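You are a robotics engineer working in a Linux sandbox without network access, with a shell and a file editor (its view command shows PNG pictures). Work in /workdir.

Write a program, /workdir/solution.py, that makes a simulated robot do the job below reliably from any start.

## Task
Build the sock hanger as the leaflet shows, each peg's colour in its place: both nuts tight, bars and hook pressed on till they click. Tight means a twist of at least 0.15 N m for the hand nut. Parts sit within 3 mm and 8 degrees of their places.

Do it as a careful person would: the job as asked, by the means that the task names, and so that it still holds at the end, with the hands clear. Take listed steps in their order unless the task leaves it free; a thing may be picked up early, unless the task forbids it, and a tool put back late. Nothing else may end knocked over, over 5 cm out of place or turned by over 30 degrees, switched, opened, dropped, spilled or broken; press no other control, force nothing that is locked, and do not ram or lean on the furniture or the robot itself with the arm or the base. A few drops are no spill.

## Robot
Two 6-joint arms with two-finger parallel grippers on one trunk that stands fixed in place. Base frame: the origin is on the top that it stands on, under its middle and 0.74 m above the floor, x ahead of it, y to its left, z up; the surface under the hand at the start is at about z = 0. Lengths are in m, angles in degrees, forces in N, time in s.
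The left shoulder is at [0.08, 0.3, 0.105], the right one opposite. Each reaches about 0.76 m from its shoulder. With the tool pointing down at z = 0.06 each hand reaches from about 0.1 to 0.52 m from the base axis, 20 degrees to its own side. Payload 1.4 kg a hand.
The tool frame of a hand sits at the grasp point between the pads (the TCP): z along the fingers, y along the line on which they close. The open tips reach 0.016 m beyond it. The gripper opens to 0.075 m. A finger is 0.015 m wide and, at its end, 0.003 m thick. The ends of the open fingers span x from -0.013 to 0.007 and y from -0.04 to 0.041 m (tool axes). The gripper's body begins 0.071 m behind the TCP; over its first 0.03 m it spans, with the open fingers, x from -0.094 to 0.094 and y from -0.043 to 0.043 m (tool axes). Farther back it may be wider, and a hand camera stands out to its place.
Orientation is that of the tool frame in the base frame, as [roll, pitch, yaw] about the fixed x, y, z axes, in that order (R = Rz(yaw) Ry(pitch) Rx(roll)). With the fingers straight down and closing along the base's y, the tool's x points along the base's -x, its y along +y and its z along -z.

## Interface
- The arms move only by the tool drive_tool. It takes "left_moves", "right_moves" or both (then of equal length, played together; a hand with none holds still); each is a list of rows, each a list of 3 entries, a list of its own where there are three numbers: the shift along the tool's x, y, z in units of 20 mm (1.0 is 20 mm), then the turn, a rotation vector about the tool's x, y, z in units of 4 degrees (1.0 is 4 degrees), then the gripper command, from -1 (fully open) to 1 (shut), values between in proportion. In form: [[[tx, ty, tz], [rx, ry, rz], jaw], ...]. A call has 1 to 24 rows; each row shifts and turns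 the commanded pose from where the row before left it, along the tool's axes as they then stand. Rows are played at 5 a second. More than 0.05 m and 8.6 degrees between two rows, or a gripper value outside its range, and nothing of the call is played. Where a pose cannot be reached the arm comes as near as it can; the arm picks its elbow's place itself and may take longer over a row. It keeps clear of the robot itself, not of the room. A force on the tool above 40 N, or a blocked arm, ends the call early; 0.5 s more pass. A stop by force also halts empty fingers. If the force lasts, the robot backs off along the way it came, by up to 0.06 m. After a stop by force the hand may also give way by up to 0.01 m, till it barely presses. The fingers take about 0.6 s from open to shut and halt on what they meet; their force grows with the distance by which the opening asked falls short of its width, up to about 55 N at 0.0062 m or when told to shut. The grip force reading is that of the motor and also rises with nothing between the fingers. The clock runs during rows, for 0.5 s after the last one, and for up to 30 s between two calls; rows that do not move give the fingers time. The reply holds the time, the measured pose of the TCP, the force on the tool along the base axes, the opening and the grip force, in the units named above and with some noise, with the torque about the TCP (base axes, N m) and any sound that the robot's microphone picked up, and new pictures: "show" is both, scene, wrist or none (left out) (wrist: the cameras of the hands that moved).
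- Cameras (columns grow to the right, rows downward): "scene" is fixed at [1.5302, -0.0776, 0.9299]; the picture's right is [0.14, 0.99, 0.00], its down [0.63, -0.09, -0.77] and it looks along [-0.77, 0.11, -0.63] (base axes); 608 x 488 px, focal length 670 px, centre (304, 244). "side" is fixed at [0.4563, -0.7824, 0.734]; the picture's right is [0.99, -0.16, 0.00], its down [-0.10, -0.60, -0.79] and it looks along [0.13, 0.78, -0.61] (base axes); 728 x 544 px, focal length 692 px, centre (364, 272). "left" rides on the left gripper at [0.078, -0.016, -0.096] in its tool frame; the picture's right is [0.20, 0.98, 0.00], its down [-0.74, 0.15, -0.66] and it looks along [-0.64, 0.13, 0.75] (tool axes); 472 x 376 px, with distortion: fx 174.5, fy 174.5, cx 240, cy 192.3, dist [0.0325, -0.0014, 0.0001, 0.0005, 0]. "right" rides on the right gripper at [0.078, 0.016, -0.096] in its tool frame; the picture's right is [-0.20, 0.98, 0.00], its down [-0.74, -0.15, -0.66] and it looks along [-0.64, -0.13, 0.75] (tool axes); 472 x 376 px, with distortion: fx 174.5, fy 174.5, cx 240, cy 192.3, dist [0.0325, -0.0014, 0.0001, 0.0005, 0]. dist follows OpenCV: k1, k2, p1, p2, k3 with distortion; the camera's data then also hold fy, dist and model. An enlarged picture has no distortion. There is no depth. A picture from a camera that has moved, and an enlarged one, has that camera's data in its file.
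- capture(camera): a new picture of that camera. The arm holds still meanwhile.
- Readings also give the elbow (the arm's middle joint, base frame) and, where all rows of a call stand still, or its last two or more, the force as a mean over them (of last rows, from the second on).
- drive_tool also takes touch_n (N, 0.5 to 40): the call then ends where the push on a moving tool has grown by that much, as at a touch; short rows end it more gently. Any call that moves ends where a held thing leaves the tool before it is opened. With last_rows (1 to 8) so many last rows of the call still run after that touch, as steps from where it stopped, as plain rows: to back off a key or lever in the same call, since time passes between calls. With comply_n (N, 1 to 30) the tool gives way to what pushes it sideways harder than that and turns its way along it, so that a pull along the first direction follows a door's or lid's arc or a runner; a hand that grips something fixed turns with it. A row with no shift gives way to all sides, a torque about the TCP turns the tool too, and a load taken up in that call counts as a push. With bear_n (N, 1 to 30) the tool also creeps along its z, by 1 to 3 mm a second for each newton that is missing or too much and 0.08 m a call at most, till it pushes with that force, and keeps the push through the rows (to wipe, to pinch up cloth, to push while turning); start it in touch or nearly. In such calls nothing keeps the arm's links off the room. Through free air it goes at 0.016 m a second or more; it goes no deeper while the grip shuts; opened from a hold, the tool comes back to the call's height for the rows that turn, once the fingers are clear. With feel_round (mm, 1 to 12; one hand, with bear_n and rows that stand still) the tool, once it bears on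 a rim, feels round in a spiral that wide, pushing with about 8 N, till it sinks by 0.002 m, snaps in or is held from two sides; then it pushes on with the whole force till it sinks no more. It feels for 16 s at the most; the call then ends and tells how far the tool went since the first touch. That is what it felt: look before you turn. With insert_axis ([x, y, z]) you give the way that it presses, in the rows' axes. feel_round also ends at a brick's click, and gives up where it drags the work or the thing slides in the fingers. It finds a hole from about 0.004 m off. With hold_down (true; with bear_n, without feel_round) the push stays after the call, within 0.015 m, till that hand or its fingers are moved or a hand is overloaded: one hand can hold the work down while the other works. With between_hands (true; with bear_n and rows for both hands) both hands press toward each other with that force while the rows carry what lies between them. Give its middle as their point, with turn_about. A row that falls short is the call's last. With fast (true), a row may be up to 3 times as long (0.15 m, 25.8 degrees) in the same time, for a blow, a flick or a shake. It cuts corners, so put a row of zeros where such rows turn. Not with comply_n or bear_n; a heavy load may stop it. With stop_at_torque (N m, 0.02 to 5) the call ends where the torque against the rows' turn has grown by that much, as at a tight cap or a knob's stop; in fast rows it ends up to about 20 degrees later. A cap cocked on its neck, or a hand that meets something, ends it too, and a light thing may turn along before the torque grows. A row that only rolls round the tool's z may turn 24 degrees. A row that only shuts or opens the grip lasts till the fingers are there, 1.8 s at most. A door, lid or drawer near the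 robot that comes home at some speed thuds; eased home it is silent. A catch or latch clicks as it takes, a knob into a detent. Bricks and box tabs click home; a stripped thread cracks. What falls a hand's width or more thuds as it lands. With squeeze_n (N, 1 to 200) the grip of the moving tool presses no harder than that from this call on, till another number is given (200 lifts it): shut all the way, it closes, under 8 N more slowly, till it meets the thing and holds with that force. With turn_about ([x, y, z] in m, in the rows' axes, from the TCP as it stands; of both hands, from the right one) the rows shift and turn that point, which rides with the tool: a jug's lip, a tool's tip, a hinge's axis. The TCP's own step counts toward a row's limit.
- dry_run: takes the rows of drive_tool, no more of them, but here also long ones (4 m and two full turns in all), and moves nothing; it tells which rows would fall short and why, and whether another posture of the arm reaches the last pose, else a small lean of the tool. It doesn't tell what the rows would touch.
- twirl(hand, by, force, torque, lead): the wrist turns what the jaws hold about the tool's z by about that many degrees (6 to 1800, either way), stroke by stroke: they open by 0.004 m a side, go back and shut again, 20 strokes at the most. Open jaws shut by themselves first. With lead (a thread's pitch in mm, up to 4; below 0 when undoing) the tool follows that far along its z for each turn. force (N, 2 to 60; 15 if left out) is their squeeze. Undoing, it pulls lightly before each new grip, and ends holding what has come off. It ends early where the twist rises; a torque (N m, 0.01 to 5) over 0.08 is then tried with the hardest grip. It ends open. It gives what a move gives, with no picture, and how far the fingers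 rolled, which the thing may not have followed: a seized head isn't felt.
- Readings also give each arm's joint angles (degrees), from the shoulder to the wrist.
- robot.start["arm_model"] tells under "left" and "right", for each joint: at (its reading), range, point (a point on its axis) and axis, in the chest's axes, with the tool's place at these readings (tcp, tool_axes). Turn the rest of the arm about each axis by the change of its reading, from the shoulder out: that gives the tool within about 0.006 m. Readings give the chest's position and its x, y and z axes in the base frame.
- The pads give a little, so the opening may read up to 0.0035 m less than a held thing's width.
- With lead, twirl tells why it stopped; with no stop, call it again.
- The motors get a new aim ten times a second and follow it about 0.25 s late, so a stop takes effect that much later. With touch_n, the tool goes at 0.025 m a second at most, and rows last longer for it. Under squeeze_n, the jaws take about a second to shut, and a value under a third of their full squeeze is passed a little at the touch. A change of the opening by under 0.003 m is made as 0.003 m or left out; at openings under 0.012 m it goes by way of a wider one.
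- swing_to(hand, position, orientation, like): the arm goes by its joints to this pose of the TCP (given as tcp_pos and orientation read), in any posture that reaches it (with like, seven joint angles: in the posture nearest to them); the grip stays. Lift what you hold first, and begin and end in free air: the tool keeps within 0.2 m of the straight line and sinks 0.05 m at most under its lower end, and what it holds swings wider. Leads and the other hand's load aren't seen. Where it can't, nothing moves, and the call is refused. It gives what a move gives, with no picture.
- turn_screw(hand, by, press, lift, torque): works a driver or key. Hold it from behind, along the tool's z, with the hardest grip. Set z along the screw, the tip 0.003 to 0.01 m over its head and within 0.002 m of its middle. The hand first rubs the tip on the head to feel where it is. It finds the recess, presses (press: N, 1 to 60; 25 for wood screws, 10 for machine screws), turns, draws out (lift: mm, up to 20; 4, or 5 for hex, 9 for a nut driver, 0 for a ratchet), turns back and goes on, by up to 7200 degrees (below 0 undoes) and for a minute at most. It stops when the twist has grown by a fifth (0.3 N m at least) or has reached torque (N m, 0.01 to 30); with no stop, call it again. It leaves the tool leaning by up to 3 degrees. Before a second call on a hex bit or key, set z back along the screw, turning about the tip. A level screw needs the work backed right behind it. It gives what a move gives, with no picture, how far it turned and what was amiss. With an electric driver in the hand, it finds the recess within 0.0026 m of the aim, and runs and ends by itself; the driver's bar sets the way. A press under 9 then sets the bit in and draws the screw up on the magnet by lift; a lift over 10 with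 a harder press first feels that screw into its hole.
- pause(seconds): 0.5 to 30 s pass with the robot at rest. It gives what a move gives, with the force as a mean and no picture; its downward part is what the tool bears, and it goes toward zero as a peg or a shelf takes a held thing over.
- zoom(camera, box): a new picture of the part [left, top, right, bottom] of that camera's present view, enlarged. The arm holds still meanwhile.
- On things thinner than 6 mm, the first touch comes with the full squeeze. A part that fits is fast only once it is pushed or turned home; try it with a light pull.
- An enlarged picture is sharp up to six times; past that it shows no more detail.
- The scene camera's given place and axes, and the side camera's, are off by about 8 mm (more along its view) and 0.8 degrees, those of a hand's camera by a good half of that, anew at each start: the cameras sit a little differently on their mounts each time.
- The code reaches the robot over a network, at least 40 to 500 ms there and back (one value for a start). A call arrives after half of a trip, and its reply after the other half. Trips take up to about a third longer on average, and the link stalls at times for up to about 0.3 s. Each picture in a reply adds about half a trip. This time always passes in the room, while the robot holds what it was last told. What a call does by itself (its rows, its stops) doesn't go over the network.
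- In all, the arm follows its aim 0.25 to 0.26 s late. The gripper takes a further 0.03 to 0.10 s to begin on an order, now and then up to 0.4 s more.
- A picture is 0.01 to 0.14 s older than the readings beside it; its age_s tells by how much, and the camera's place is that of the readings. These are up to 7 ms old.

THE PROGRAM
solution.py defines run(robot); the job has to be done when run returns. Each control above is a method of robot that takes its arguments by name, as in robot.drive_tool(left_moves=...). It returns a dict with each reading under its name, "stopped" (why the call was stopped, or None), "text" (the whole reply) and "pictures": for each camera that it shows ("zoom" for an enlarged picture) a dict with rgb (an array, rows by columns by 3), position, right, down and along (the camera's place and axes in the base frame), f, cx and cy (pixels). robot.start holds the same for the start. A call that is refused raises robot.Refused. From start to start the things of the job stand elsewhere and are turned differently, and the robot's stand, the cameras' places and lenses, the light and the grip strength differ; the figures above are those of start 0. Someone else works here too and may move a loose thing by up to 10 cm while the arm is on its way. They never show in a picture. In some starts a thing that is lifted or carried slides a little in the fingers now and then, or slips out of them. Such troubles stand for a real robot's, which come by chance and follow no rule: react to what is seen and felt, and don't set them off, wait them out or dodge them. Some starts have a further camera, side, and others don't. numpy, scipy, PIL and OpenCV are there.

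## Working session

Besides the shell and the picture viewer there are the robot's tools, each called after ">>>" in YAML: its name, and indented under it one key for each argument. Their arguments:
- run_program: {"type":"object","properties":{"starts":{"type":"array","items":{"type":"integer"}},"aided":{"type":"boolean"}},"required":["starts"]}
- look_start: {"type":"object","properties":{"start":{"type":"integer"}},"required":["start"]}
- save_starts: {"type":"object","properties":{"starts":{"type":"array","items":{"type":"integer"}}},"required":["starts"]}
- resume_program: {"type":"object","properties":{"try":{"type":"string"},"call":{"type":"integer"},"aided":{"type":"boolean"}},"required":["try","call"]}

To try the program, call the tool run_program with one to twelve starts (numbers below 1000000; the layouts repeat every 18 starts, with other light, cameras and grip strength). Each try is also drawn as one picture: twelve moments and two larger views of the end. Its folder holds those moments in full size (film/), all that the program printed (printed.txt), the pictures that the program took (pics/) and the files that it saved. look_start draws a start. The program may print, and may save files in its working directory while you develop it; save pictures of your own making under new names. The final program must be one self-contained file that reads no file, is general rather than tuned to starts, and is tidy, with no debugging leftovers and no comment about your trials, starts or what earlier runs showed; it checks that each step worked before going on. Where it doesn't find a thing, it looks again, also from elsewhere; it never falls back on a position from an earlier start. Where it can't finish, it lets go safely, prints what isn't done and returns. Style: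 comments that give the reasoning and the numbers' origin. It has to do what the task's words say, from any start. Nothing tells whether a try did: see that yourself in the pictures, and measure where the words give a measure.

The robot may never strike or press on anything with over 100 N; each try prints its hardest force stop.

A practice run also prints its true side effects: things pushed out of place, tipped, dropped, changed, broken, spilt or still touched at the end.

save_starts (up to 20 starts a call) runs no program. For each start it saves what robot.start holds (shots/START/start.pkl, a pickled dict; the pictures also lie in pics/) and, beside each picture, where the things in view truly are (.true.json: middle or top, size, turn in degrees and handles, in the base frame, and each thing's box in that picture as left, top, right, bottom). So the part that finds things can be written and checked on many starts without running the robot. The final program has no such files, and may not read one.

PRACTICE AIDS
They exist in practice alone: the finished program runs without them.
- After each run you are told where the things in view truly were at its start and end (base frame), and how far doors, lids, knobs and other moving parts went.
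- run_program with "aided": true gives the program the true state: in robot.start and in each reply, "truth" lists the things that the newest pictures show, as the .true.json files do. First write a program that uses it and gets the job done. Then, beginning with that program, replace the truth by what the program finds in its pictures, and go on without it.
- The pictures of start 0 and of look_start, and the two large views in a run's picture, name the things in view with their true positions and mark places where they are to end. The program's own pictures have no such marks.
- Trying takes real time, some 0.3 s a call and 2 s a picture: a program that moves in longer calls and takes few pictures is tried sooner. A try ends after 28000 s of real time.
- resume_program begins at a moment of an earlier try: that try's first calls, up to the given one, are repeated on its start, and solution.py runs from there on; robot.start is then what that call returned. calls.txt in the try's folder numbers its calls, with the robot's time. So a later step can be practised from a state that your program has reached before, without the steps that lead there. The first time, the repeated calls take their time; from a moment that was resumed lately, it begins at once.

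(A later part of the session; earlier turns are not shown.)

```bash
cd /workdir; ls; ls dev | head -100; md5sum solution.py dev/final_058.py; wc -l src/*.py
```

```text
dev
pics
runs
shots
solution.py
src
start0
view
aims.py
an17.py
an5.py
ba.pkl
ba.py
ba0.py
ba2.pkl
ba2.py
bias.py
build.sh
calib.py
calls.py
drift.py
drops.py
e10.py
e11.py
e12.py
e13.py
e14.py
e15.py
e16.py
e17.py
e18.py
e19.py
e2.py
e20.py
e21.py
e22.py
e23.py
e24.py
e25.py
e26.py
e27.py
e28.py
e29.py
e3.py
e30.py
e31.py
e32.py
e33.py
e34.py
e4.py
e5.py
e6.py
e7.py
e8.py
e9.py
ed.py
ends.py
env.py
explib.py
far.py
far2.py
feas.py
final_055.py
final_058.py
fing.pkl
fing0.py
fing1.py
flip.py
gapstat.py
gba.py
held.py
hooks.py
jlog.py
kin0.py
leaf.py
leaf2.py
leaf3.py
leaf4.py
leaf5.py
leaflets.pkl
lg.py
lint.py
mock.py
model.py
montage.py
nutmc.py
nutmc2.py
nutmc3.py
off.py
ov.py
pecks.py
pf.py
pk.sh
post1.py
post2.py
post3.py
pp.py
reads.py
refit.py
replay.py
right.py
sim.py
snaps.py
src_038
src_039
src_041
src_042
src_043
7b669f0f0a2b16713db70119d394184a  solution.py
7b669f0f0a2b16713db70119d394184a  dev/final_058.py
   108 src/10_math.py
   137 src/20_shape.py
   345 src/30_vision.py
    98 src/40_kinematics.py
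   132 src/50_things.py
   324 src/60_arm.py
   239 src/70_cell.py
   546 src/75_finding.py
   714 src/80_handling.py
   298 src/85_job.py
  2941 total
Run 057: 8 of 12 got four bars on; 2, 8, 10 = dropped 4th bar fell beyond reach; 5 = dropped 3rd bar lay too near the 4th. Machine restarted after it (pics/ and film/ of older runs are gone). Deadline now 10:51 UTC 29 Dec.
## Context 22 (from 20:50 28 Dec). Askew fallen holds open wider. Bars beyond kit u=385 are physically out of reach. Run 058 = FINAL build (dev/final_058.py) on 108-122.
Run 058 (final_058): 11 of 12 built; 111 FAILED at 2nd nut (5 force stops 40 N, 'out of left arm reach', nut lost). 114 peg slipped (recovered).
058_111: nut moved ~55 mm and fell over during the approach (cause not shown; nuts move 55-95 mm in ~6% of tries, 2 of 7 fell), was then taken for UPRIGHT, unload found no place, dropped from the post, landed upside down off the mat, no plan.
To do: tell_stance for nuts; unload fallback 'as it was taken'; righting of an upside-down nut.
```

```bash
cd /workdir; cat src/85_job.py
```

```text
# ---------------------------------------------------------------- the job

def stations(base, goals, entry=0, drops=(0,)):
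    """Ends for a part. Letting it go higher up (mm), to slide down the rest, is a last resort."""
    return [Station(base, goal, entry * MM, drop * MM, drop / 7) for goal in goals for drop in drops]


ANY_TURN = range(0, 360, 20)


class Job(Handling):
    # --- the leaflet

    def fit_leaflet(self, cameras, doubt):
        self.leaflet.cov = doubt
        region = cube(apply(self.leaflet.world(), self.leaflet.shape.middle), (0.23, 0.23, 0.16))
        fit = self.fit([(camera, region) for camera in cameras], [self.leaflet], self.things, 2)
        say('leaflet', pose_step(KIT, self.leaflet.world()) * MMD)
        return fit

    def see_leaflet(self, arm, doubt):
        """The hand's camera is so near the board that its view may not fit; then the fixed ones have to do."""
        return any(self.keep(self.fit_leaflet(cameras, doubt), self.leaflet, 0.55)
                   for cameras in (self.fixed + [arm.camera], self.fixed))

    def check_leaflet_held(self, arm):
        """The board is too thin for the jaws' reading to tell, and it may slide in them. The views can't
        tell that from an error of the arm, so the arm isn't calibrated by them."""
        for doubt in (slid(self.leaflet, 6, 5) + spread(3, 1), spread(20, 8)):
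            fit = self.fit_leaflet(self.fixed, doubt)
            T = self.leaflet.world()
            fit.undo()
            if fit.agrees() and fit.shows(self.leaflet, 0.55) and T[2, 3] > 0.008:
                self.leaflet.T = inv(arm.hand.T) @ T
                return
        raise Trouble('the leaflet is not seen in the hand')

    def carry_leaflet(self, arm, hold, goal):
        """It is carried slowly and nearly upright, as it hangs from the grip by a long lever."""
        leaflet, start = self.leaflet, self.leaflet.T
        arm.slide(start @ hold.reach)
        arm.settle(start @ hold.reach, tries=2)
        arm.set_jaws(0, 200)
        self.attach(arm, leaflet, hold)
        arm.bear(-2.75 * UP, apply(leaflet.T, (0, -0.085, 0.08)))  # its weight, at its centre of mass
        arm.slide(self.carrying(arm, shift(z=0.03) @ start), 0.3, free=False)
        self.check_leaflet_held(arm)
        self.travel(arm, shift(z=0.06) @ goal @ hold.T, pace=0.45, room=0.025, lean=18 * DEG)
        self.check_leaflet_held(arm)
        arm.slide(self.carrying(arm, shift(z=0.02) @ goal), 0.3)
        arm.slide(self.carrying(arm, shift(z=-0.006) @ goal), 0.2, free=False)
        arm.bear()
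        arm.nudge(arm.hand.T, free=False)  # so that the hand doesn't sink on as it opens
        self.detach(arm, ROOM)
        leaflet.T = goal.copy()

    def shift_leaflet(self, arm, hold, goal):
        """Whatever happens, the hand leaves along the board, as any other way would push it off its place."""
        self.travel(arm, self.leaflet.T @ hold.hover, hold.opening)
        if not self.see_leaflet(arm, standing(5, 1)):
            raise Trouble('the leaflet is not where it was')
        if self.leaflet_home is None:
            self.leaflet_home = self.leaflet.T
        try:
            self.carry_leaflet(arm, hold, goal)
        finally:
            self.lower(arm)
            arm.set_jaws(hold.opening)
            arm.slide(arm.hand.T @ inv(hold.T) @ hold.hover)
        if not self.see_leaflet(arm, standing(6, 2)):
            raise Trouble('the leaflet is not where it was left')

    def refind_leaflet(self):
        last, steps = self.leaflet.world(), self.random.standard_normal((60, 3)) * np.linspace(0, 1, 60)[:, None]
        guesses = poses(turns(2, yaw_of(last) + 15 * DEG * steps[:, 2]), (last[:3, 3] + 0.06 * steps) * (1, 1, 0))
        self.things.remove(self.leaflet)
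        if self.find_leaflet(self.fixed, 0.55, guesses):
            return True
        self.things.append(self.leaflet)
        return False

    def parking(self):
        """Places on the table's corner beside the left arm, with the leaflet's centre of mass 5 cm inside the edges."""
        return [pose(rot_z(turn * DEG), apply(self.arms[0].base(), (x, y, 0)) * (1, 1, 0)) @ shift(y=0.085)
                for turn, x, y in ((11, 0.152, 0.568), (15, 0.15, 0.575))]

    def move_leaflet(self, goals):
        """Brings it to one of the goals, the first if it can be; the limits are well inside the task's 5 cm and 30 degrees."""
        arm = self.arms[0]
        ends, relays = ([Station(ROOM, T, 0.045, cost=2 * rank) for rank, T in enumerate(Ts)] for Ts in (goals, self.parking()))
        self.rest(self.other(arm))
        for _ in range(6):
            way = self.plan([self.leaflet], ends, HOLDS['leaflet'], arms=[arm])
            if len(way) == 1:
                way = self.plan([self.leaflet], ends, HOLDS['leaflet'], relays, [arm])
            if len(way) == 1:
                break
            *_, hold, end = way
            try:
                self.shift_leaflet(arm, hold, end.goal)
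            except Trouble as trouble:
                trouble.report()
                say('TROUBLE', trouble)
                hold.cost += 2
                if not self.refind_leaflet():
                    continue
            miss = pose_step(end.goal, self.leaflet.T)
            if end in ends and np.linalg.norm(miss[:2]) < 0.02 and abs(miss[5]) < 6 * DEG:
                return
        raise Trouble('the leaflet could not be moved')

    # --- the steps

    def read_leaflet(self):
        cameras = self.fixed
        for attempt in range(3):
            if attempt:
                cameras = self.look_across()
                self.see_leaflet(self.arms[0], standing(10, 3))
            self.colours = next(filter(None, map(self.read_colours, cameras)), None)
            if self.colours:
                return
        raise Trouble('the leaflet can\'t be read')

    def park_leaflet(self):
        """The leaflet stands between the right arm and the tray, so it waits beside the left arm."""
        self.move_leaflet(self.parking())

    def return_leaflet(self):
        """If it stood very askew, at the end of the arm's reach, it is set back a little straighter."""
        straighter = pose(rot_z(-0.5 * yaw_of(inv(self.tray.T) @ self.leaflet_home)))
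        self.move_leaflet([self.leaflet_home, self.leaflet_home @ shift(y=-0.09) @ straighter @ shift(y=0.09)])
        self.leaflet_home = None

    def set_out_nuts(self):
        """Once the bars are on, an arm gets at a nut only in the gap between the inner bars, on its own side."""
        nuts = self.named('nut', self.tray)
        for x, y in ((20, 100), (0, -100)):
            nut = min(nuts, key=lambda nut: np.hypot(*(nut.T[:2, 3] / MM - (x, y))))
            nuts.remove(nut)
            if np.hypot(*(nut.T[:2, 3] / MM - (x, y))) > 15:
                self.bring([nut], stations(self.tray, places(x, y, MAT_TOP, ANY_TURN)))

    def put_bars(self):
        """Two looks at the tray calibrate the right arm first. Then the bars go on from the far end."""
        clues = []
        for x in (-0.02, 0.2):
            clues += self.hand_clues(self.arms[1:], apply(self.tray.T, (x, 0, 0.05)), 0.13, clues)
        self.bars = [self.bring(self.named('bar', self.tray), stations(self.spine, places(x, 0, 0), TENON_HEIGHT, [3]))
                     for x in (-TENONS[1], -TENONS[0], TENONS[0], TENONS[1])]

    def press_home(self, team):
        """Presses till each part has clicked, each time in a stronger hold, and looks at them."""
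        for attempt in range(4):
            try:
                self.press(team, 0.5 * (1 + attempt))
                self.refit_tray()
                for arm, part in team.items():
                    part.T[2, 3] = self.ends[part][0].goal[2, 3] if part in self.fast else part.T[2, 3]
                    part.T[:3, :3] = rot_z(round(yaw_of(part.T) / math.pi) * math.pi)
                    self.check(arm, part)
            except Trouble as trouble:
                trouble.report()
                say('TROUBLE', trouble)
                for part in set(team.values()) - self.fast:
                    self.restore(part)
            if self.fast.issuperset(team.values()):
                return
        raise Trouble('no click was heard')

    def press_bars(self):
        """The spine would tip in its cradle if an outer bar were pressed alone."""
        left, right = self.arms
        for team in ({right: self.bars[3], left: self.bars[0]}, {right: self.bars[2]}, {right: self.bars[1]}):
            self.press_home(team)

    def put_post(self):
        self.bring(self.named('post', self.tray), stations(self.spine, places(0, 0, 0), STUD_HEIGHT, [1]))

    def tighten(self, nut):
        """Runs a nut down in a light grip, counting the turns, and then twists it in a hard one till the
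        wrist feels twice the twist that is asked for. The pads hold about 0.01 N m for each newton."""
        def stud():
            return shift(*apply(self.spine.world(), (math.copysign(STUD * MM, nut.T[0, 3]), 0, 0)))

        stroke, arm = max(((self.stroke(arm, nut, stud()[:3, 3]), arm) for arm in self.arms), key=lambda pair: len(pair[0]))
        if len(stroke) < 8:
            raise Trouble('neither arm can turn the nut')
        to_go, stops, squeeze = (nut.T[2, 3] / MM - PLATE - 0.3) * 2 * math.pi, [], 40  # the pitch is 1 mm
        self.rest(self.other(arm))
        self.travel(arm, arm.hover(stud() @ stroke[0]), NUT_OPENING)
        try:
            for count in range(int(10 * 360 / (3 * len(stroke)))):
                if count % 5 == 0 or stops:
                    nut.cov, self.spine.cov = spread((0.3, 0.3, 1), 0.3), spine_doubt()
                    self.keep(self.look(arm, cube(nut.world()[:3, 3], 0.06), [nut, self.spine]))
                    say('nut', nut.T[:3, 3] * 1e3, round(to_go / DEG))
                if to_go > 0:
                    turned, _ = self.turn(arm, stud() @ stroke, 15, 1.25)
                else:
                    turned, stopped = self.turn(arm, stud() @ stroke, squeeze, 0.8, stop_at_torque=0.3)
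                    stops.append(stopped)
                    squeeze += 5 * (to_go < -200 * DEG and not stopped)
                    if stops[-2:] == [True, True] or sum(stops) == 3:  # a single stop could be the joints' friction
                        self.fast.add(nut)
                        return
                to_go -= turned
                nut.T[2, 3] = max(PLATE * MM, nut.T[2, 3] - turned / (2 * math.pi) * MM)
        finally:
            self.back_off(arm, NUT_OPENING)
            self.refit_tray()

    def put_nut(self, side):
        ends = stations(self.spine, places(side * STUD, 0, PLATE, ANY_TURN), STUD_HEIGHT - PLATE, [10])
        nut = self.bring(self.named('nut', self.tray), ends)
        for _ in range(3):
            try:
                self.tighten(nut)
            except Trouble as trouble:
                trouble.report()
                say('TROUBLE', trouble)
                self.restore(nut)
            if nut in self.fast:
                return
        raise Trouble('the nut did not get tight')

    def put_pegs(self, group):
        """A peg hangs in its eye by its head, so it can be let go a few millimetres above its place."""
        for x, y in EYES[group]:
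            base, goals = self.spine, places(x, 0, 0)
            if y:
                base = min(self.bars, key=lambda bar: abs(bar.T[0, 3] - x * MM))
                goals = places(0, y * np.sign(base.T[0, 0]), BEAM)
            self.bring(self.named(self.colours[group], self.tray), stations(base, goals, PEG_LENGTH, (4, 11, 18, 25)))

    def put_hook(self):
        ends = stations(self.spine, places(0, 0, COLUMN_TOP, [0]), POST_TOP - COLUMN_TOP, [5])
        self.press_home({self.arms[0]: self.bring(self.named('hook', self.tray), ends)})

    def clear_hands(self):
        for arm in self.arms:
            self.rest(arm)

    def look_over(self):
        """With the hands clear, makes sure that each part is still in its place."""
        self.clear_hands()
        region = apply(self.spine.world(), cube((0, 0, 0.02), (0.19, 0.1, 0.08)))
        self.spine.cov = spread(0.7, (2.5, 0.2, 0.2))
        self.keep(self.fit([(camera, region) for camera in self.fixed], [self.spine], self.kit()))
        for part in self.strays([part for part in self.ends if self.spine in part.chain()], region):
            self.restore(part)
        self.clear_hands()

    def give_up(self):
        """Leaves things as tidy as they can be left; one failure doesn't keep it from the rest."""
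        for arm in self.arms:
                if arm.load is not None:
                    self.unload(arm)
            if self.leaflet_home is not None:
                self.return_leaflet()
            self.clear_hands()

    def steps(self):
        """The leaflet goes back before the hook goes on, as the hook would stand in its way."""
        return [('finding the things', self.survey),
                ('reading the leaflet', self.read_leaflet),
                ('moving the leaflet aside', self.park_leaflet),
                ('setting out the nuts', self.set_out_nuts),
                ('setting the bars on the spine', self.put_bars),
                ('pressing the bars home', self.press_bars),
                ('setting the post on the studs', self.put_post),
                ('the first nut', lambda: self.put_nut(1)),
                ('the second nut', lambda: self.put_nut(-1)),
                ('the outer bars\' pegs', lambda: self.put_pegs(0)),
                ('the inner bars\' pegs', lambda: self.put_pegs(1)),
                ('the spine\'s pegs', lambda: self.put_pegs(2)),
                ('looking the hanger over', self.look_over),
                ('putting the leaflet back', self.return_leaflet),
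                ('the hook', self.put_hook),
                ('the last look', self.look_over)]


def run(robot):
    job = Job(robot)
    steps = job.steps()
    try:
        while steps:
            steps[0][1]()
            steps.pop(0)
        print('The hanger is built.')
    except Exception as trouble:  # whatever it is, the hands are not to be left holding something
        print(f'Stopped, as {trouble}. Not done:', ', '.join(what for what, _ in steps))
        job.give_up()
```

```bash
cd /workdir; cat src/80_handling.py | head -420
```

```text
# ---------------------------------------------------------------- taking and placing

def opening_for(width):
    return max(width + 14 * MM, 0.02)


class Hold:
    """A way to hold a part, in the part's frame: the tool's pose once the jaws are shut (T), while they are
    open (reach) and, unless it comes from above, before it goes in (hover); and the part's width there."""

    def __init__(self, T, width, cost=0.0, reach=None, hover=None):
        self.T, self.width, self.cost, self.hover = T, width, cost, hover
        self.reach, self.opening = T if reach is None else reach, opening_for(width)


def fingertip(point, heading, tilt):
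    """The tool's pose that has the fingers' lowest corner at this point (mm)."""
    return pose(pointing(heading * DEG, tilt * DEG), point * MM) @ shift(-6 * MM, 0, -TIP * MM)


def grasp(point, heading, tilt):
    """Steep fingers cover more of a part when their corner lies back a little, flat ones when it lies ahead."""
    return fingertip(point + rot_z(heading * DEG)[:, 0] * 0.2 * (tilt - 45), heading, tilt)


def places(x, y, z, turns=(0, 180)):
    return [pose(rot_z(turn * DEG), np.array([x, y, z]) * MM) for turn in turns]


def holds(point, width, headings, cost=0.0, askew=(0,), tilts=range(11, 72, 3)):
    """Holds at a point of a part. Coming a little askew adds to the reach; the jaws then turn the part."""
    return [Hold(grasp(point, h, t), width * MM, cost + 0.03 * abs(t - 35) + 0.15 * abs(a), grasp(point, h + a, t))
            for h in headings for a in askew for t in tilts]


def leaflet_holds():
    """Holds on the board's top edge, with the fingers slanting along it. The hand's camera then hangs only
    3 mm behind the board, so the hand comes rolled away from it and straightens as it goes down.
    Where the arm is too short for a wide approach, a narrower one will do."""
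    out = []
    for tilt, x, (roll, height) in itertools.product(range(38, 76, 3), range(-40, 71, 10), ((25, 55), (15, 40))):
        T = pose(pointing(0, tilt * DEG), np.array([x, -BOARD / 2, LEAFLET_SLOPE - 12]) * MM)
        hover = shift(z=height * MM) @ T @ pose(rot_y(-10 * DEG) @ rot_z(-roll * DEG))
        cost = 0.02 * abs(x) + 0.02 * abs(tilt - 56) + 0.2 * max(0, x - 40)  # held far off its middle, it may swing
        out.append(Hold(LEAFLET_BOARD @ T, BOARD * MM, cost + 2 * (roll < 25), hover=LEAFLET_BOARD @ hover))
        out[-1].opening = 0.045
    return out


def bar_holds():
    """Beside the hub, so that the fingers stay clear of the spine, or by an eye where the arm is too short
    for that. With flat fingers on an eye, the hand's camera looks along the bar and can't see the hub."""
    out = []
    for side, (y, width, askew) in itertools.product((-1, 1), ((26, 12.9, 6), (37, 12.9, 6), (48, 12.9, 6), (85, 19.7, 18))):
        for tilts, cost in ((range(11, 51, 3), y / 60), (range(53, 72, 3), y / 60 + 1.5 * (y > BAR_EYE))):
            out += holds(np.array([0, side * y, 2]), width, [-side * 90], cost, range(-askew, askew + 1, 3), tilts)
    return out


def peg_holds():
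    """The flatter the fingers, the more a pull on them bends the wrist. That can wedge a peg in its slot
    if it tips the peg across its width, where it has least play."""
    point, askew = np.array([0, 0, 2]), (0, -5, 5)
    narrow = holds(point, 13.7, (-90, 90), askew=askew)
    for hold in narrow:
        hold.cost += 0.6 * max(0.0, 121 - lean_of(hold.T) / DEG)
    return narrow + holds(point, 23.6, (0, 180), askew=askew, tilts=range(11, 81, 3))


def round_holds(floor, width, headings=range(0, 360, 10)):
    return holds(np.array([0, 0, floor]), width, headings)


HOLDS = {'bar': bar_holds(), 'post': round_holds(22, 15), 'nut': round_holds(8, 22), 'leaflet': leaflet_holds(),
         'hook': round_holds(4, 22, [h + turn for h in (0, 180) for turn in range(-30, 31, 10)]),
         **dict.fromkeys(COLOURS, peg_holds())}
PRESS_HOLDS = {'bar': [Hold(grasp(np.array([0, 0, 5]), heading, tilt), 17 * MM, 0.12 * abs(tilt))
                       for heading in (-90, 90) for tilt in range(-12, 66, 3)], 'hook': HOLDS['hook']}

# Where a fallen part can be pinched: a point (mm), the line along which the jaws close, and the width there.
ALL_ROUND = turns(2, np.arange(0, 180, 10) * DEG)[:, :, 0]
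PINCHES = {'nut': [((0, 0, 15), line, 22) for line in ALL_ROUND] + [((0, 0, 11), UP, NUT_HEIGHT)],
           'post': [((0, 0, 30), line, 15) for line in ALL_ROUND],
           'hook': [((0, 0, 12), line, 22) for line in ALL_ROUND],
           'bar': [((0, y, 7), line, width) for y in (-85, -48, -26, 26, 48, 85)
                   for line, width in (((1, 0, 0), 19.7 if abs(y) > BAR_EYE else 12.9), (UP, BEAM))],
           **dict.fromkeys(COLOURS, [((0, 0, z), line, width)
                                     for z, thick, wide in ((10, 13.7, 23.6), (-13, 10.3, 17.3), (-42, 10.3, 13))
                                     for line, width in (((1, 0, 0), thick), ((0, 1, 0), wide))])}


def fallen_holds(part, askew=(0,), tilts=range(-42, 67, 3)):
    """Holds from above on a part that lies anyhow, with the fingertips 2 mm off the ground."""
    up, out = part.world()[2, :3], []
    for (point, line, width), side in itertools.product(PINCHES[part.name], (-1, 1)):
        point, line = np.array(point) * MM, side * np.array(line)
        top, slant = unit(up - (up @ line) * line), abs(up @ line)
        tips = cube((0, 0, TIP * MM), (6 * MM, opening_for(width * MM) / 2, 0))
        for tilt in tilts if slant < 0.4 else ():
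            T = pose(np.c_[np.cross(line, top), line, top] @ pointing(0, tilt * DEG), point) @ shift(z=(6 - TIP) * MM)
            T[:3, 3] += top * max(0.0, part.shape.lowest(up) + 2 * MM - (apply(T, tips) @ up).min())
            cost = 6 * slant + 0.02 * abs(tilt - 15) + 30 * np.linalg.norm(point - part.shape.middle)
            for turn in askew:
                reach = pose(rot_exp(top * turn * DEG), point) @ shift(*-point) @ T
                out.append(Hold(T, width * MM, cost + 0.15 * abs(turn), reach))
                out[-1].opening += 0.035 * math.tan(abs(turn) * DEG)  # or a finger would come down on the part
    return out


NUT_OPENING = 0.034
APPROACH = 15 * MM
PROUD = {'bar': 7, 'nut': 10, 'hook': 9}  # mm; how far above its place a part may sit before it is driven home
FAIR_COST = dict.fromkeys(COLOURS, 12)  # a dearer way is compared with ways that change the grip


class Push:
    """An arm that pushes what it grips straight down, at a point, and turns it back if it sits askew."""

    SINKING = 8 * MM  # the foam tray mostly gives way by this much at about 3 N, and then is firm

    def __init__(self, arm, point, askew):
        self.arm, self.start, self.point = arm, shift(*point), apply(inv(arm.hand.T), point)
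        self.tool, self.force, self.snapped = pose(rot_z(-askew)) @ inv(self.start) @ arm.hand.T, 0.0, False
        self.most = arm.strength(arm.q, self.point)

    def sunk(self):
        return self.start[2, 3] - apply(self.arm.hand.T, self.point)[2]

    def to(self, force, rock=(0, 0, 0)):
        """Pushes with this force (N), leaning by a rotation vector, and listens for the click."""
        arm = self.arm
        sinking = np.clip(self.sunk(), 0, 2 * self.SINKING) if self.force > 3 < force else min(force / 4, 1) * self.SINKING
        self.force = min(force, self.most)
        arm.bear(self.force * UP, self.point)
        reply = arm.nudge(shift(z=-sinking) @ self.start @ pose(rot_exp(rock)) @ self.tool, free=False)
        self.snapped |= 'snap' in reply.get('heard', '')
        say('  push', arm.side, round(self.force, 1), (apply(arm.hand.T, self.point) - self.start[:3, 3]) @ KIT[:3, :3] * 1e3, rot_log((arm.hand.T @ inv(self.tool))[:3, :3]) @ KIT[:3, :3] / DEG, arm.force, (arm.aim - arm.q) / DEG if arm.aim is not None else None)
        if reply['stopped']:
            self.most = max(15, 0.93 * self.force)

    def home(self, fast):
        """The least twist on a push fit makes it bind, so the hand rocks round as the force grows."""
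        for step in range(28):
            if not self.snapped and not fast:
                self.to(min(7 + 3 * step, 11 + step), rot_z(2.4 * step)[:, 0] * 2 * DEG)
        while self.force > 4:
            self.to(max(4, self.force - 8))


class Station:
    """A pose of a part on a base frame, where it can be taken or left. It goes in straight down,
    first meets the base `entry` above that pose, and is let go `drop` above it."""

    def __init__(self, base, goal, entry=0.0, drop=0.0, cost=0.0, part=None):
        self.base, self.goal, self.entry, self.drop, self.cost, self.part = base, goal, entry, drop, cost, part
        self.rise = entry - drop + APPROACH

    def world(self):
        return self.base.world() @ shift(z=self.drop) @ self.goal

    def sweep(self, tool, count):
        """Poses through which the tool goes on from here before it lets go."""
        return []


class Pivot(Station):
    """No wrist turns far enough to turn a bar over. So the bar is held by an eye and stood on its other end, right
    side up, at a pitch. Then the hand swings down till its fingers have a slope, and the bar turns in the eased grip."""

    PINCH = shift(z=10 * MM)  # where the pads bear, in the tool's frame

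    def __init__(self, spot, pitch, slope, turn=0):
        self.spot, self.pitch, self.slope, self.foot = spot, pitch, slope, spot.goal @ shift(y=-BAR_END * MM)
        goal = self.foot @ pose(rot_x(pitch * DEG)) @ pose(rot_z(turn * DEG), (0, BAR_END * MM, 0))
        super().__init__(spot.base, goal, cost=spot.cost + 4)

    def sweep(self, tool, count):
        """The arc widens, so that the bar's foot is dragged along and can't jam. It ends with the tips 6 mm off the ground."""
        foot, parts = self.base.world() @ self.foot, np.linspace(0, 1, count)
        T = inv(foot) @ tool @ self.PINCH
        arc = turns(0, parts * (4.6 * DEG - math.atan2(T[2, 3], T[1, 3]))) @ T[:3, 3] * (1 + 0.06 * parts[:, None])
        rots = turns(0, parts * (self.slope * DEG - math.atan2(-T[2, 2], -T[1, 2]))) @ T[:3, :3]
        return foot @ poses(rots, arc) @ inv(self.PINCH)


def slid(load, shift_mm, turn_deg):
    """Covariance of a load's pose in the hand: it can slide and turn along the pads, but hardly across them."""
    rot = load.T[:3, :3].T
    rates = np.block([[rot, rot @ np.cross(np.eye(3), load.T[:3, 3]).T], [np.zeros((3, 3)), rot]])
    return rates @ spread((shift_mm, 0.5, shift_mm), (1, turn_deg, 1)) @ rates.T


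def upright(part):
    return lean_of(part.world()) < 35 * DEG


def station_of(part):
    """A peg hangs deep in its slot, and whatever is up on the spine may sit on a stud."""
    if part.name in COLOURS and upright(part):
        deep = PEG_LENGTH - 7
    else:
        deep = 15 * (part.world()[2, 3] > 0.08 or part.name == 'leaflet')
    return Station(part.parent, part.T, deep * MM, part=part)


class Handling(Finder):
    def __init__(self, robot):
        super().__init__(robot)
        self.ends, self.fast = {}, set()  # where each part belongs, and which ones have been driven home
        self.leaflet_home = None  # where the leaflet belongs, while it is away
        self.mishaps = []  # poses of the tool at which the righting of a part went wrong

    # --- planning

    def strain(self, arm, tools):
        """A cost for working at the first of some poses and passing the others, in batches. It grows near
        a joint's stop, and as the elbow straightens: under some 27 degrees the arm scatters and quivers."""
        joints = arm.joints(tools)
        margins = np.maximum(arm.kin.margin(joints), 1e-9)
        margin = np.minimum(margins[..., 0], margins.min(-1) + 4 * DEG)
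        cost = (6 * DEG / margin) ** 2 + (38 * DEG / crook(joints).min(-1)) ** 4
        possible = margins > 1e-9
        for point in arm.extremes:
            possible &= tools[..., 2, :3] @ point + tools[..., 2, 3] > 0
        return np.where(possible.all(-1), cost, np.inf)

    def room_for(self, part, T):
        """The gap between a part, if it were at T, and the other loose things."""
        return min(thing.shape.gap(apply(inv(thing.world()) @ T, SKINS[part.name])).min()
                   for thing in self.things if thing not in (part, self.tray))

    def full_strain(self, arm, station, hold, moved=()):
        """The same for one hold at one station, with a cost for coming near things."""
        T = station.world()
        tool = T @ (hold.reach if station.part else hold.T)
        hover = arm.hover(tool) if hold.hover is None else T @ hold.hover
        tools = np.array([tool, hover, shift(z=station.rise) @ tool, *station.sweep(tool, 7)])
        cost = self.strain(arm, tools)
        if cost == math.inf or (station.part and station.part.shape.gap(apply(hold.T, arm.skin(hold.width + 4 * MM))).min() < MM):
            return math.inf
        if station.part and not np.allclose(hold.reach, hold.T) and self.room_for(station.part, tool @ inv(hold.T)) < 8 * MM:
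            return math.inf  # as the jaws turn the part, it would sweep a neighbour away
        ignore = ([station.part] if station.part else list(moved)) + self.other(arm).bodies()
        gaps = self.gaps(arm, arm.joints(tools), hold.opening, ignore, reach=0.015).min(0)
        if gaps.min() <= 0 or self.gaps(arm, arm.joints(tools[:1]), hold.width, ignore, reach=MM).min() <= 0:
            return math.inf
        cost += 5 * sum(np.linalg.norm(pose_step(mishap, tool) / np.repeat((0.03, 30 * DEG), 3)) < 1 for mishap in self.mishaps)
        # The hand's body and camera, far from the TCP, stray more than the fingers do.
        return cost + max(4 * MM / gaps.min(), 7 * MM / gaps[:len(arm.palm_skin)].min()) ** 2

    def plan(self, parts, ends, holds, relays=(), arms=None):
        """The cheapest way to bring one of the parts to one of the ends, with up to two changes of grip at
        the relays. Returns its cost and its first leg: arm, start, hold and end. Gaps take long to work out,
        so this is done only along the way that looks best so far."""
        stations = [station_of(part) for part in parts] + ends + list(relays)
        kinds = np.repeat([0, 1, 2], [len(parts), len(ends), len(relays)])
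        grips = list(itertools.product(arms or self.arms, holds))
        Ts = np.array([station.world() for station in stations])[:, None]
        tools = np.where(kinds[:, None, None, None], Ts @ [hold.T for hold in holds], Ts @ [hold.reach for hold in holds])
        cost = np.hstack([self.strain(arm, tools[:, :, None]) + 0.1 for arm in arms or self.arms]).astype(np.float32)
        # A peg that is held by its legs goes into nothing, and a bar can pivot only in fingers that come from beyond its end.
        cost[np.ix_([s.entry > 0 and not s.part for s in stations], [hold.T[2, 3] < 0 for _, hold in grips])] = np.inf
        cost[np.ix_([isinstance(s, Pivot) for s in stations], [abs(hold.T[1, 3]) < 0.088 for _, hold in grips])] = np.inf
        of_station, of_grip = (np.array(costs, np.float32) for costs in ([s.cost for s in stations], [h.cost for _, h in grips]))
        sure = set()
        while len(sure) < 4000:
            to_go, legs = np.where(kinds == 1, of_station, np.inf), []
            for _ in range(3 if len(relays) else 1):
                leaving = cost + to_go[:, None]
                taking = cost + (leaving.min(0) + of_grip)
                legs.append((taking.min(1), taking.argmin(1), leaving.argmin(0)))
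                to_go = np.where(kinds == 2, legs[-1][0] + of_station, np.inf)
            total, last, at = min((leg[0][i], count, i) for count, leg in enumerate(legs) for i in range(len(parts)))
            if total == math.inf:
                break
            way = []
            for _, grip, end in legs[last::-1]:
                way += [(at, grip[at]), (end[grip[at]], grip[at])]
                at = way[-1][0]
            if sure.issuperset(way):
                arm, hold = grips[way[0][1]]
                say('plan', parts[0].name, round(total, 1), len(sure), [(grips[g][0].side, (pose_step(self.tray.T, stations[i].world())[:3] * 1e3).round().tolist(), tilt(inv(KIT) @ stations[i].world() @ grips[g][1].T)[:2], round(crook(grips[g][0].joints(shift(z=stations[i].rise) @ stations[i].world() @ (grips[g][1].reach if stations[i].part else grips[g][1].T))) / DEG)) for i, g in way])
                return total, arm, stations[way[0][0]], hold, stations[way[1][0]]
            for i, grip in set(way) - sure:
                cost[i, grip] = self.full_strain(grips[grip][0], stations[i], grips[grip][1], parts * (len(parts) == 1))
            sure.update(way)
        return (math.inf,)

    def spots(self, name, rot, cost=2.5, lift=0.0):
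        """Places, free and open from above, for a part with these axes, turned every way: on the mat and,
        a little dearer, on the bare table where the leaflet stood."""
        rest, ways = pose(rot, (lift - SHAPES[name].lowest(rot[2])) * UP), range(0, 360, 30)
        Ts = np.array([T @ rest for x in range(-340, 341, 40) for y in range(-100, 101, 40) for T in places(x, y, MAT_TOP, ways)])
        outline = (SKINS[name] @ Ts[:, :3, :3].transpose(0, 2, 1) + Ts[:, None, :3, 3]) * (1, 1, 0)
        points = np.hstack([outline + 0.028 * UP, outline + 0.08 * UP])
        gap = np.min([thing.shape.gap(apply(inv(thing.world()) @ self.tray.T, points)).min(1)
                      for thing in self.things if thing.parent not in (arm.hand for arm in self.arms)], 0)
        on_mat = np.all(np.abs(outline[..., :2]) < MAT_MIDST, (1, 2))
        out = [Station(self.tray, T, cost=cost) for T in Ts[(gap > 0.015) & on_mat]]
        if self.leaflet_home is not None:
            out += [Station(self.tray, inv(self.tray.T) @ self.leaflet_home @ T @ rest, cost=cost + 3)
                    for x in range(-150, 151, 60) for y in (-70, -130) for T in places(x, y, 0, ways)]
        return out

    def relays(self, name):
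        """Free places where a part can be left upright for another grip: a rack's slot, or anywhere on the mat."""
        if name not in COLOURS:
            return self.spots(name, np.eye(3))
        taken = [thing.T[:3, 3] for thing in self.things if thing.parent is self.tray and upright(thing)]
        return [Station(self.tray, seat @ turn, PEG_LENGTH * MM, 4 * MM, 6) for seat in SEATS[name] for turn in places(0, 0, 0)
                if np.linalg.norm(taken - seat[:3, 3], axis=1).min() > 0.02]

    def pivots(self, bar):
        """For each arm and some of the holds on an eye, the pivots at which the arm is most at ease."""
        pivots = [Pivot(*each) for each in itertools.product(self.spots('bar', np.eye(3)), (45, 70), (55, 90, 125))]
        best = {}
        for hold in fallen_holds(bar, tilts=(-39, 33, 48, 63)):
            if hold.T[1, 3] > 0.088:
                tools = np.array([pivot.sweep(pivot.world() @ hold.T, 3) for pivot in pivots])
                for arm in self.arms:
                    best.update(dict.fromkeys(np.argsort(self.strain(arm, tools))[:40]))
        return [Pivot(pivots[i].spot, pivots[i].pitch, pivots[i].slope, turn) for i in best for turn in (0, 180)]

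    def righting(self, part, ends):
        """A way to stand a fallen part up, perhaps after laying it where that is easier. Failing that, it is
        let go so far turned up that it topples onto its next face; or it is first fetched into the open."""
        T, holds = inv(self.tray.T) @ part.world(), fallen_holds(part)
        if not holds:
            return (math.inf,)
        lean = lean_of(T)
        if part.name == 'bar' and lean > 150 * DEG:
            way = self.plan([part], self.pivots(part), holds, self.spots('bar', rot_y(math.pi), 6, 2 * MM))
            if way[0] < 80:
                return way
        axis = unit(np.cross(T[:3, 2 if 10 * DEG < lean < 150 * DEG else 0], UP))  # a bar is to roll about its length
        ends = ends + self.relays(part.name)
        for angle, lift, cost in ((70, 13, 30), (60, 6, 40)):  # the more it is turned, the lower the hand's body hangs
            ends += self.spots(part.name, rot_exp(axis * min(angle * DEG, lean)) @ T[:3, :3], cost, lift * MM)
        lying = T[:3, :3] if abs(lean - 90 * DEG) < 12 * DEG else rot_exp(axis * (lean - 90 * DEG)) @ T[:3, :3]
        way = self.plan([part], ends, holds, self.spots(part.name, lying, 6, 2 * MM))
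        if way[0] > 80:
            holds = fallen_holds(part, range(-36, 37, 12), range(-42, 67, 6))
            way = min(way, self.plan([part], self.spots(part.name, T[:3, :3], 70, 2 * MM)[::-7], holds), key=lambda way: way[0])
        return way

    def way(self, parts, ends):
        """The next leg for one of the parts (arm, start, hold and end), or nothing if there is none."""
        standing, way = [part for part in parts if upright(part)], (math.inf,)
        if standing:
            name = standing[0].name
            way = self.plan(standing, ends, HOLDS[name])
            if way[0] > FAIR_COST.get(name, 8):
                way = self.plan(standing, ends, HOLDS[name], self.relays(name))
        for part in parts:
            if len(way) == 1 and not (part in standing and station_of(part).entry):
                way = self.righting(part, ends)
        return way[1:]

    def easiest(self, arm, stations):
        """The station at which the load, as it now is in the hand, can be left with least strain."""
        hold = Hold(inv(arm.load.T), arm.width)
        rough = self.strain(arm, np.reshape([station.world() @ hold.T for station in stations], (-1, 1, 4, 4)))
        likely = [stations[i] for i in np.argsort(rough + [station.cost for station in stations])[:100]]
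        _, station = best_of([(-math.inf, None)] + [(-self.full_strain(arm, each, hold) - each.cost, each) for each in likely])
        if station is None:
            raise Trouble(f'there is no place to leave the {arm.load}')
        return station

    # --- taking

    def attach(self, arm, part, hold):
        """The pads centre the part and square it up; along their faces it stays as it lay."""
        miss = pose_step(part.world() @ hold.reach, arm.hand.T) * (1, 0, 1, 0, 1, 0)
        part.T, part.parent, arm.load, arm.held = inv(step_pose(hold.T, miss)), arm.hand, part, arm.width

    def detach(self, arm, parent):
        part, arm.load = arm.load, None
        part.T, part.parent = inv(parent.world()) @ part.world(), parent
        arm.bear()

    def carrying(self, arm, T):
        """The tool's pose that has the load at T."""
        return T @ inv(arm.load.T)

    def grip(self, arm, part, hold, hard=True):
        """The part is found again from just above it, as it may have been moved meanwhile."""
        self.travel(arm, arm.hover(part.world() @ hold.reach), hold.opening)
        region = cube((part.world() @ hold.T)[:3, 3], 0.06)
        if part.parent is self.tray:
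            free, part.cov = [part], spread((2, 2, 0.5), (0.3, 0.3, 1.5)) if lean_of(part.T) < 0.5 * DEG else spread(2, 3)
        else:  # a bar that is not yet pressed home can turn by some 3 degrees on its tenon
            free, part.cov, self.spine.cov = [part, self.spine], spread((0.3, 0.3, 0.8), (1, 1, 2)), spine_doubt()
        if not self.keep(self.look(arm, region, free, part), part):
            raise Trouble(f'the {part} is not where it was')
        T = part.world() @ hold.reach
        arm.slide(arm.raised(T, 5 * MM))
        self.keep(self.look(arm, region, attempts=2))
        arm.settle(T)
        say('  grip', (arm.hand.T - T)[:3, 3] @ KIT[:3, :3] * 1e3)
        arm.set_jaws(0, 7)  # slowly at first, or a long part that the jaws turn is flung round
        if hard:
            arm.set_jaws(0, 200)
        if not -4.2 * MM < arm.width - hold.width < 3 * MM:  # the pads give by up to 3.5 mm
            raise Trouble(f'the jaws did not close on the {part}')

    def take(self, arm, start, hold):
        """A peg can wedge in its slot and take the tray along. So it is drawn out in a grip so light that it
        can turn between the pads, and by stages; if the hand stays behind, it is let down again."""
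        part, stages = start.part, (0.018, 0.036) if start.entry > 0.03 else ()
        self.grip(arm, part, hold, hard=not stages)
        self.attach(arm, part, hold)
        T = arm.hand.T
        for height in stages:
            arm.slide(shift(z=height) @ T)
            say('  lift', height, (arm.hand.T - T)[:3, 3] @ KIT[:3, :3] * 1e3, pose_step(T, arm.hand.T)[3:] / DEG, arm.force)
            if np.linalg.norm(pose_step(T, arm.hand.T)[3:]) > 4 * DEG:
                arm.slide(T, 0.3, free=False)
                self.detach(arm, start.base)
```

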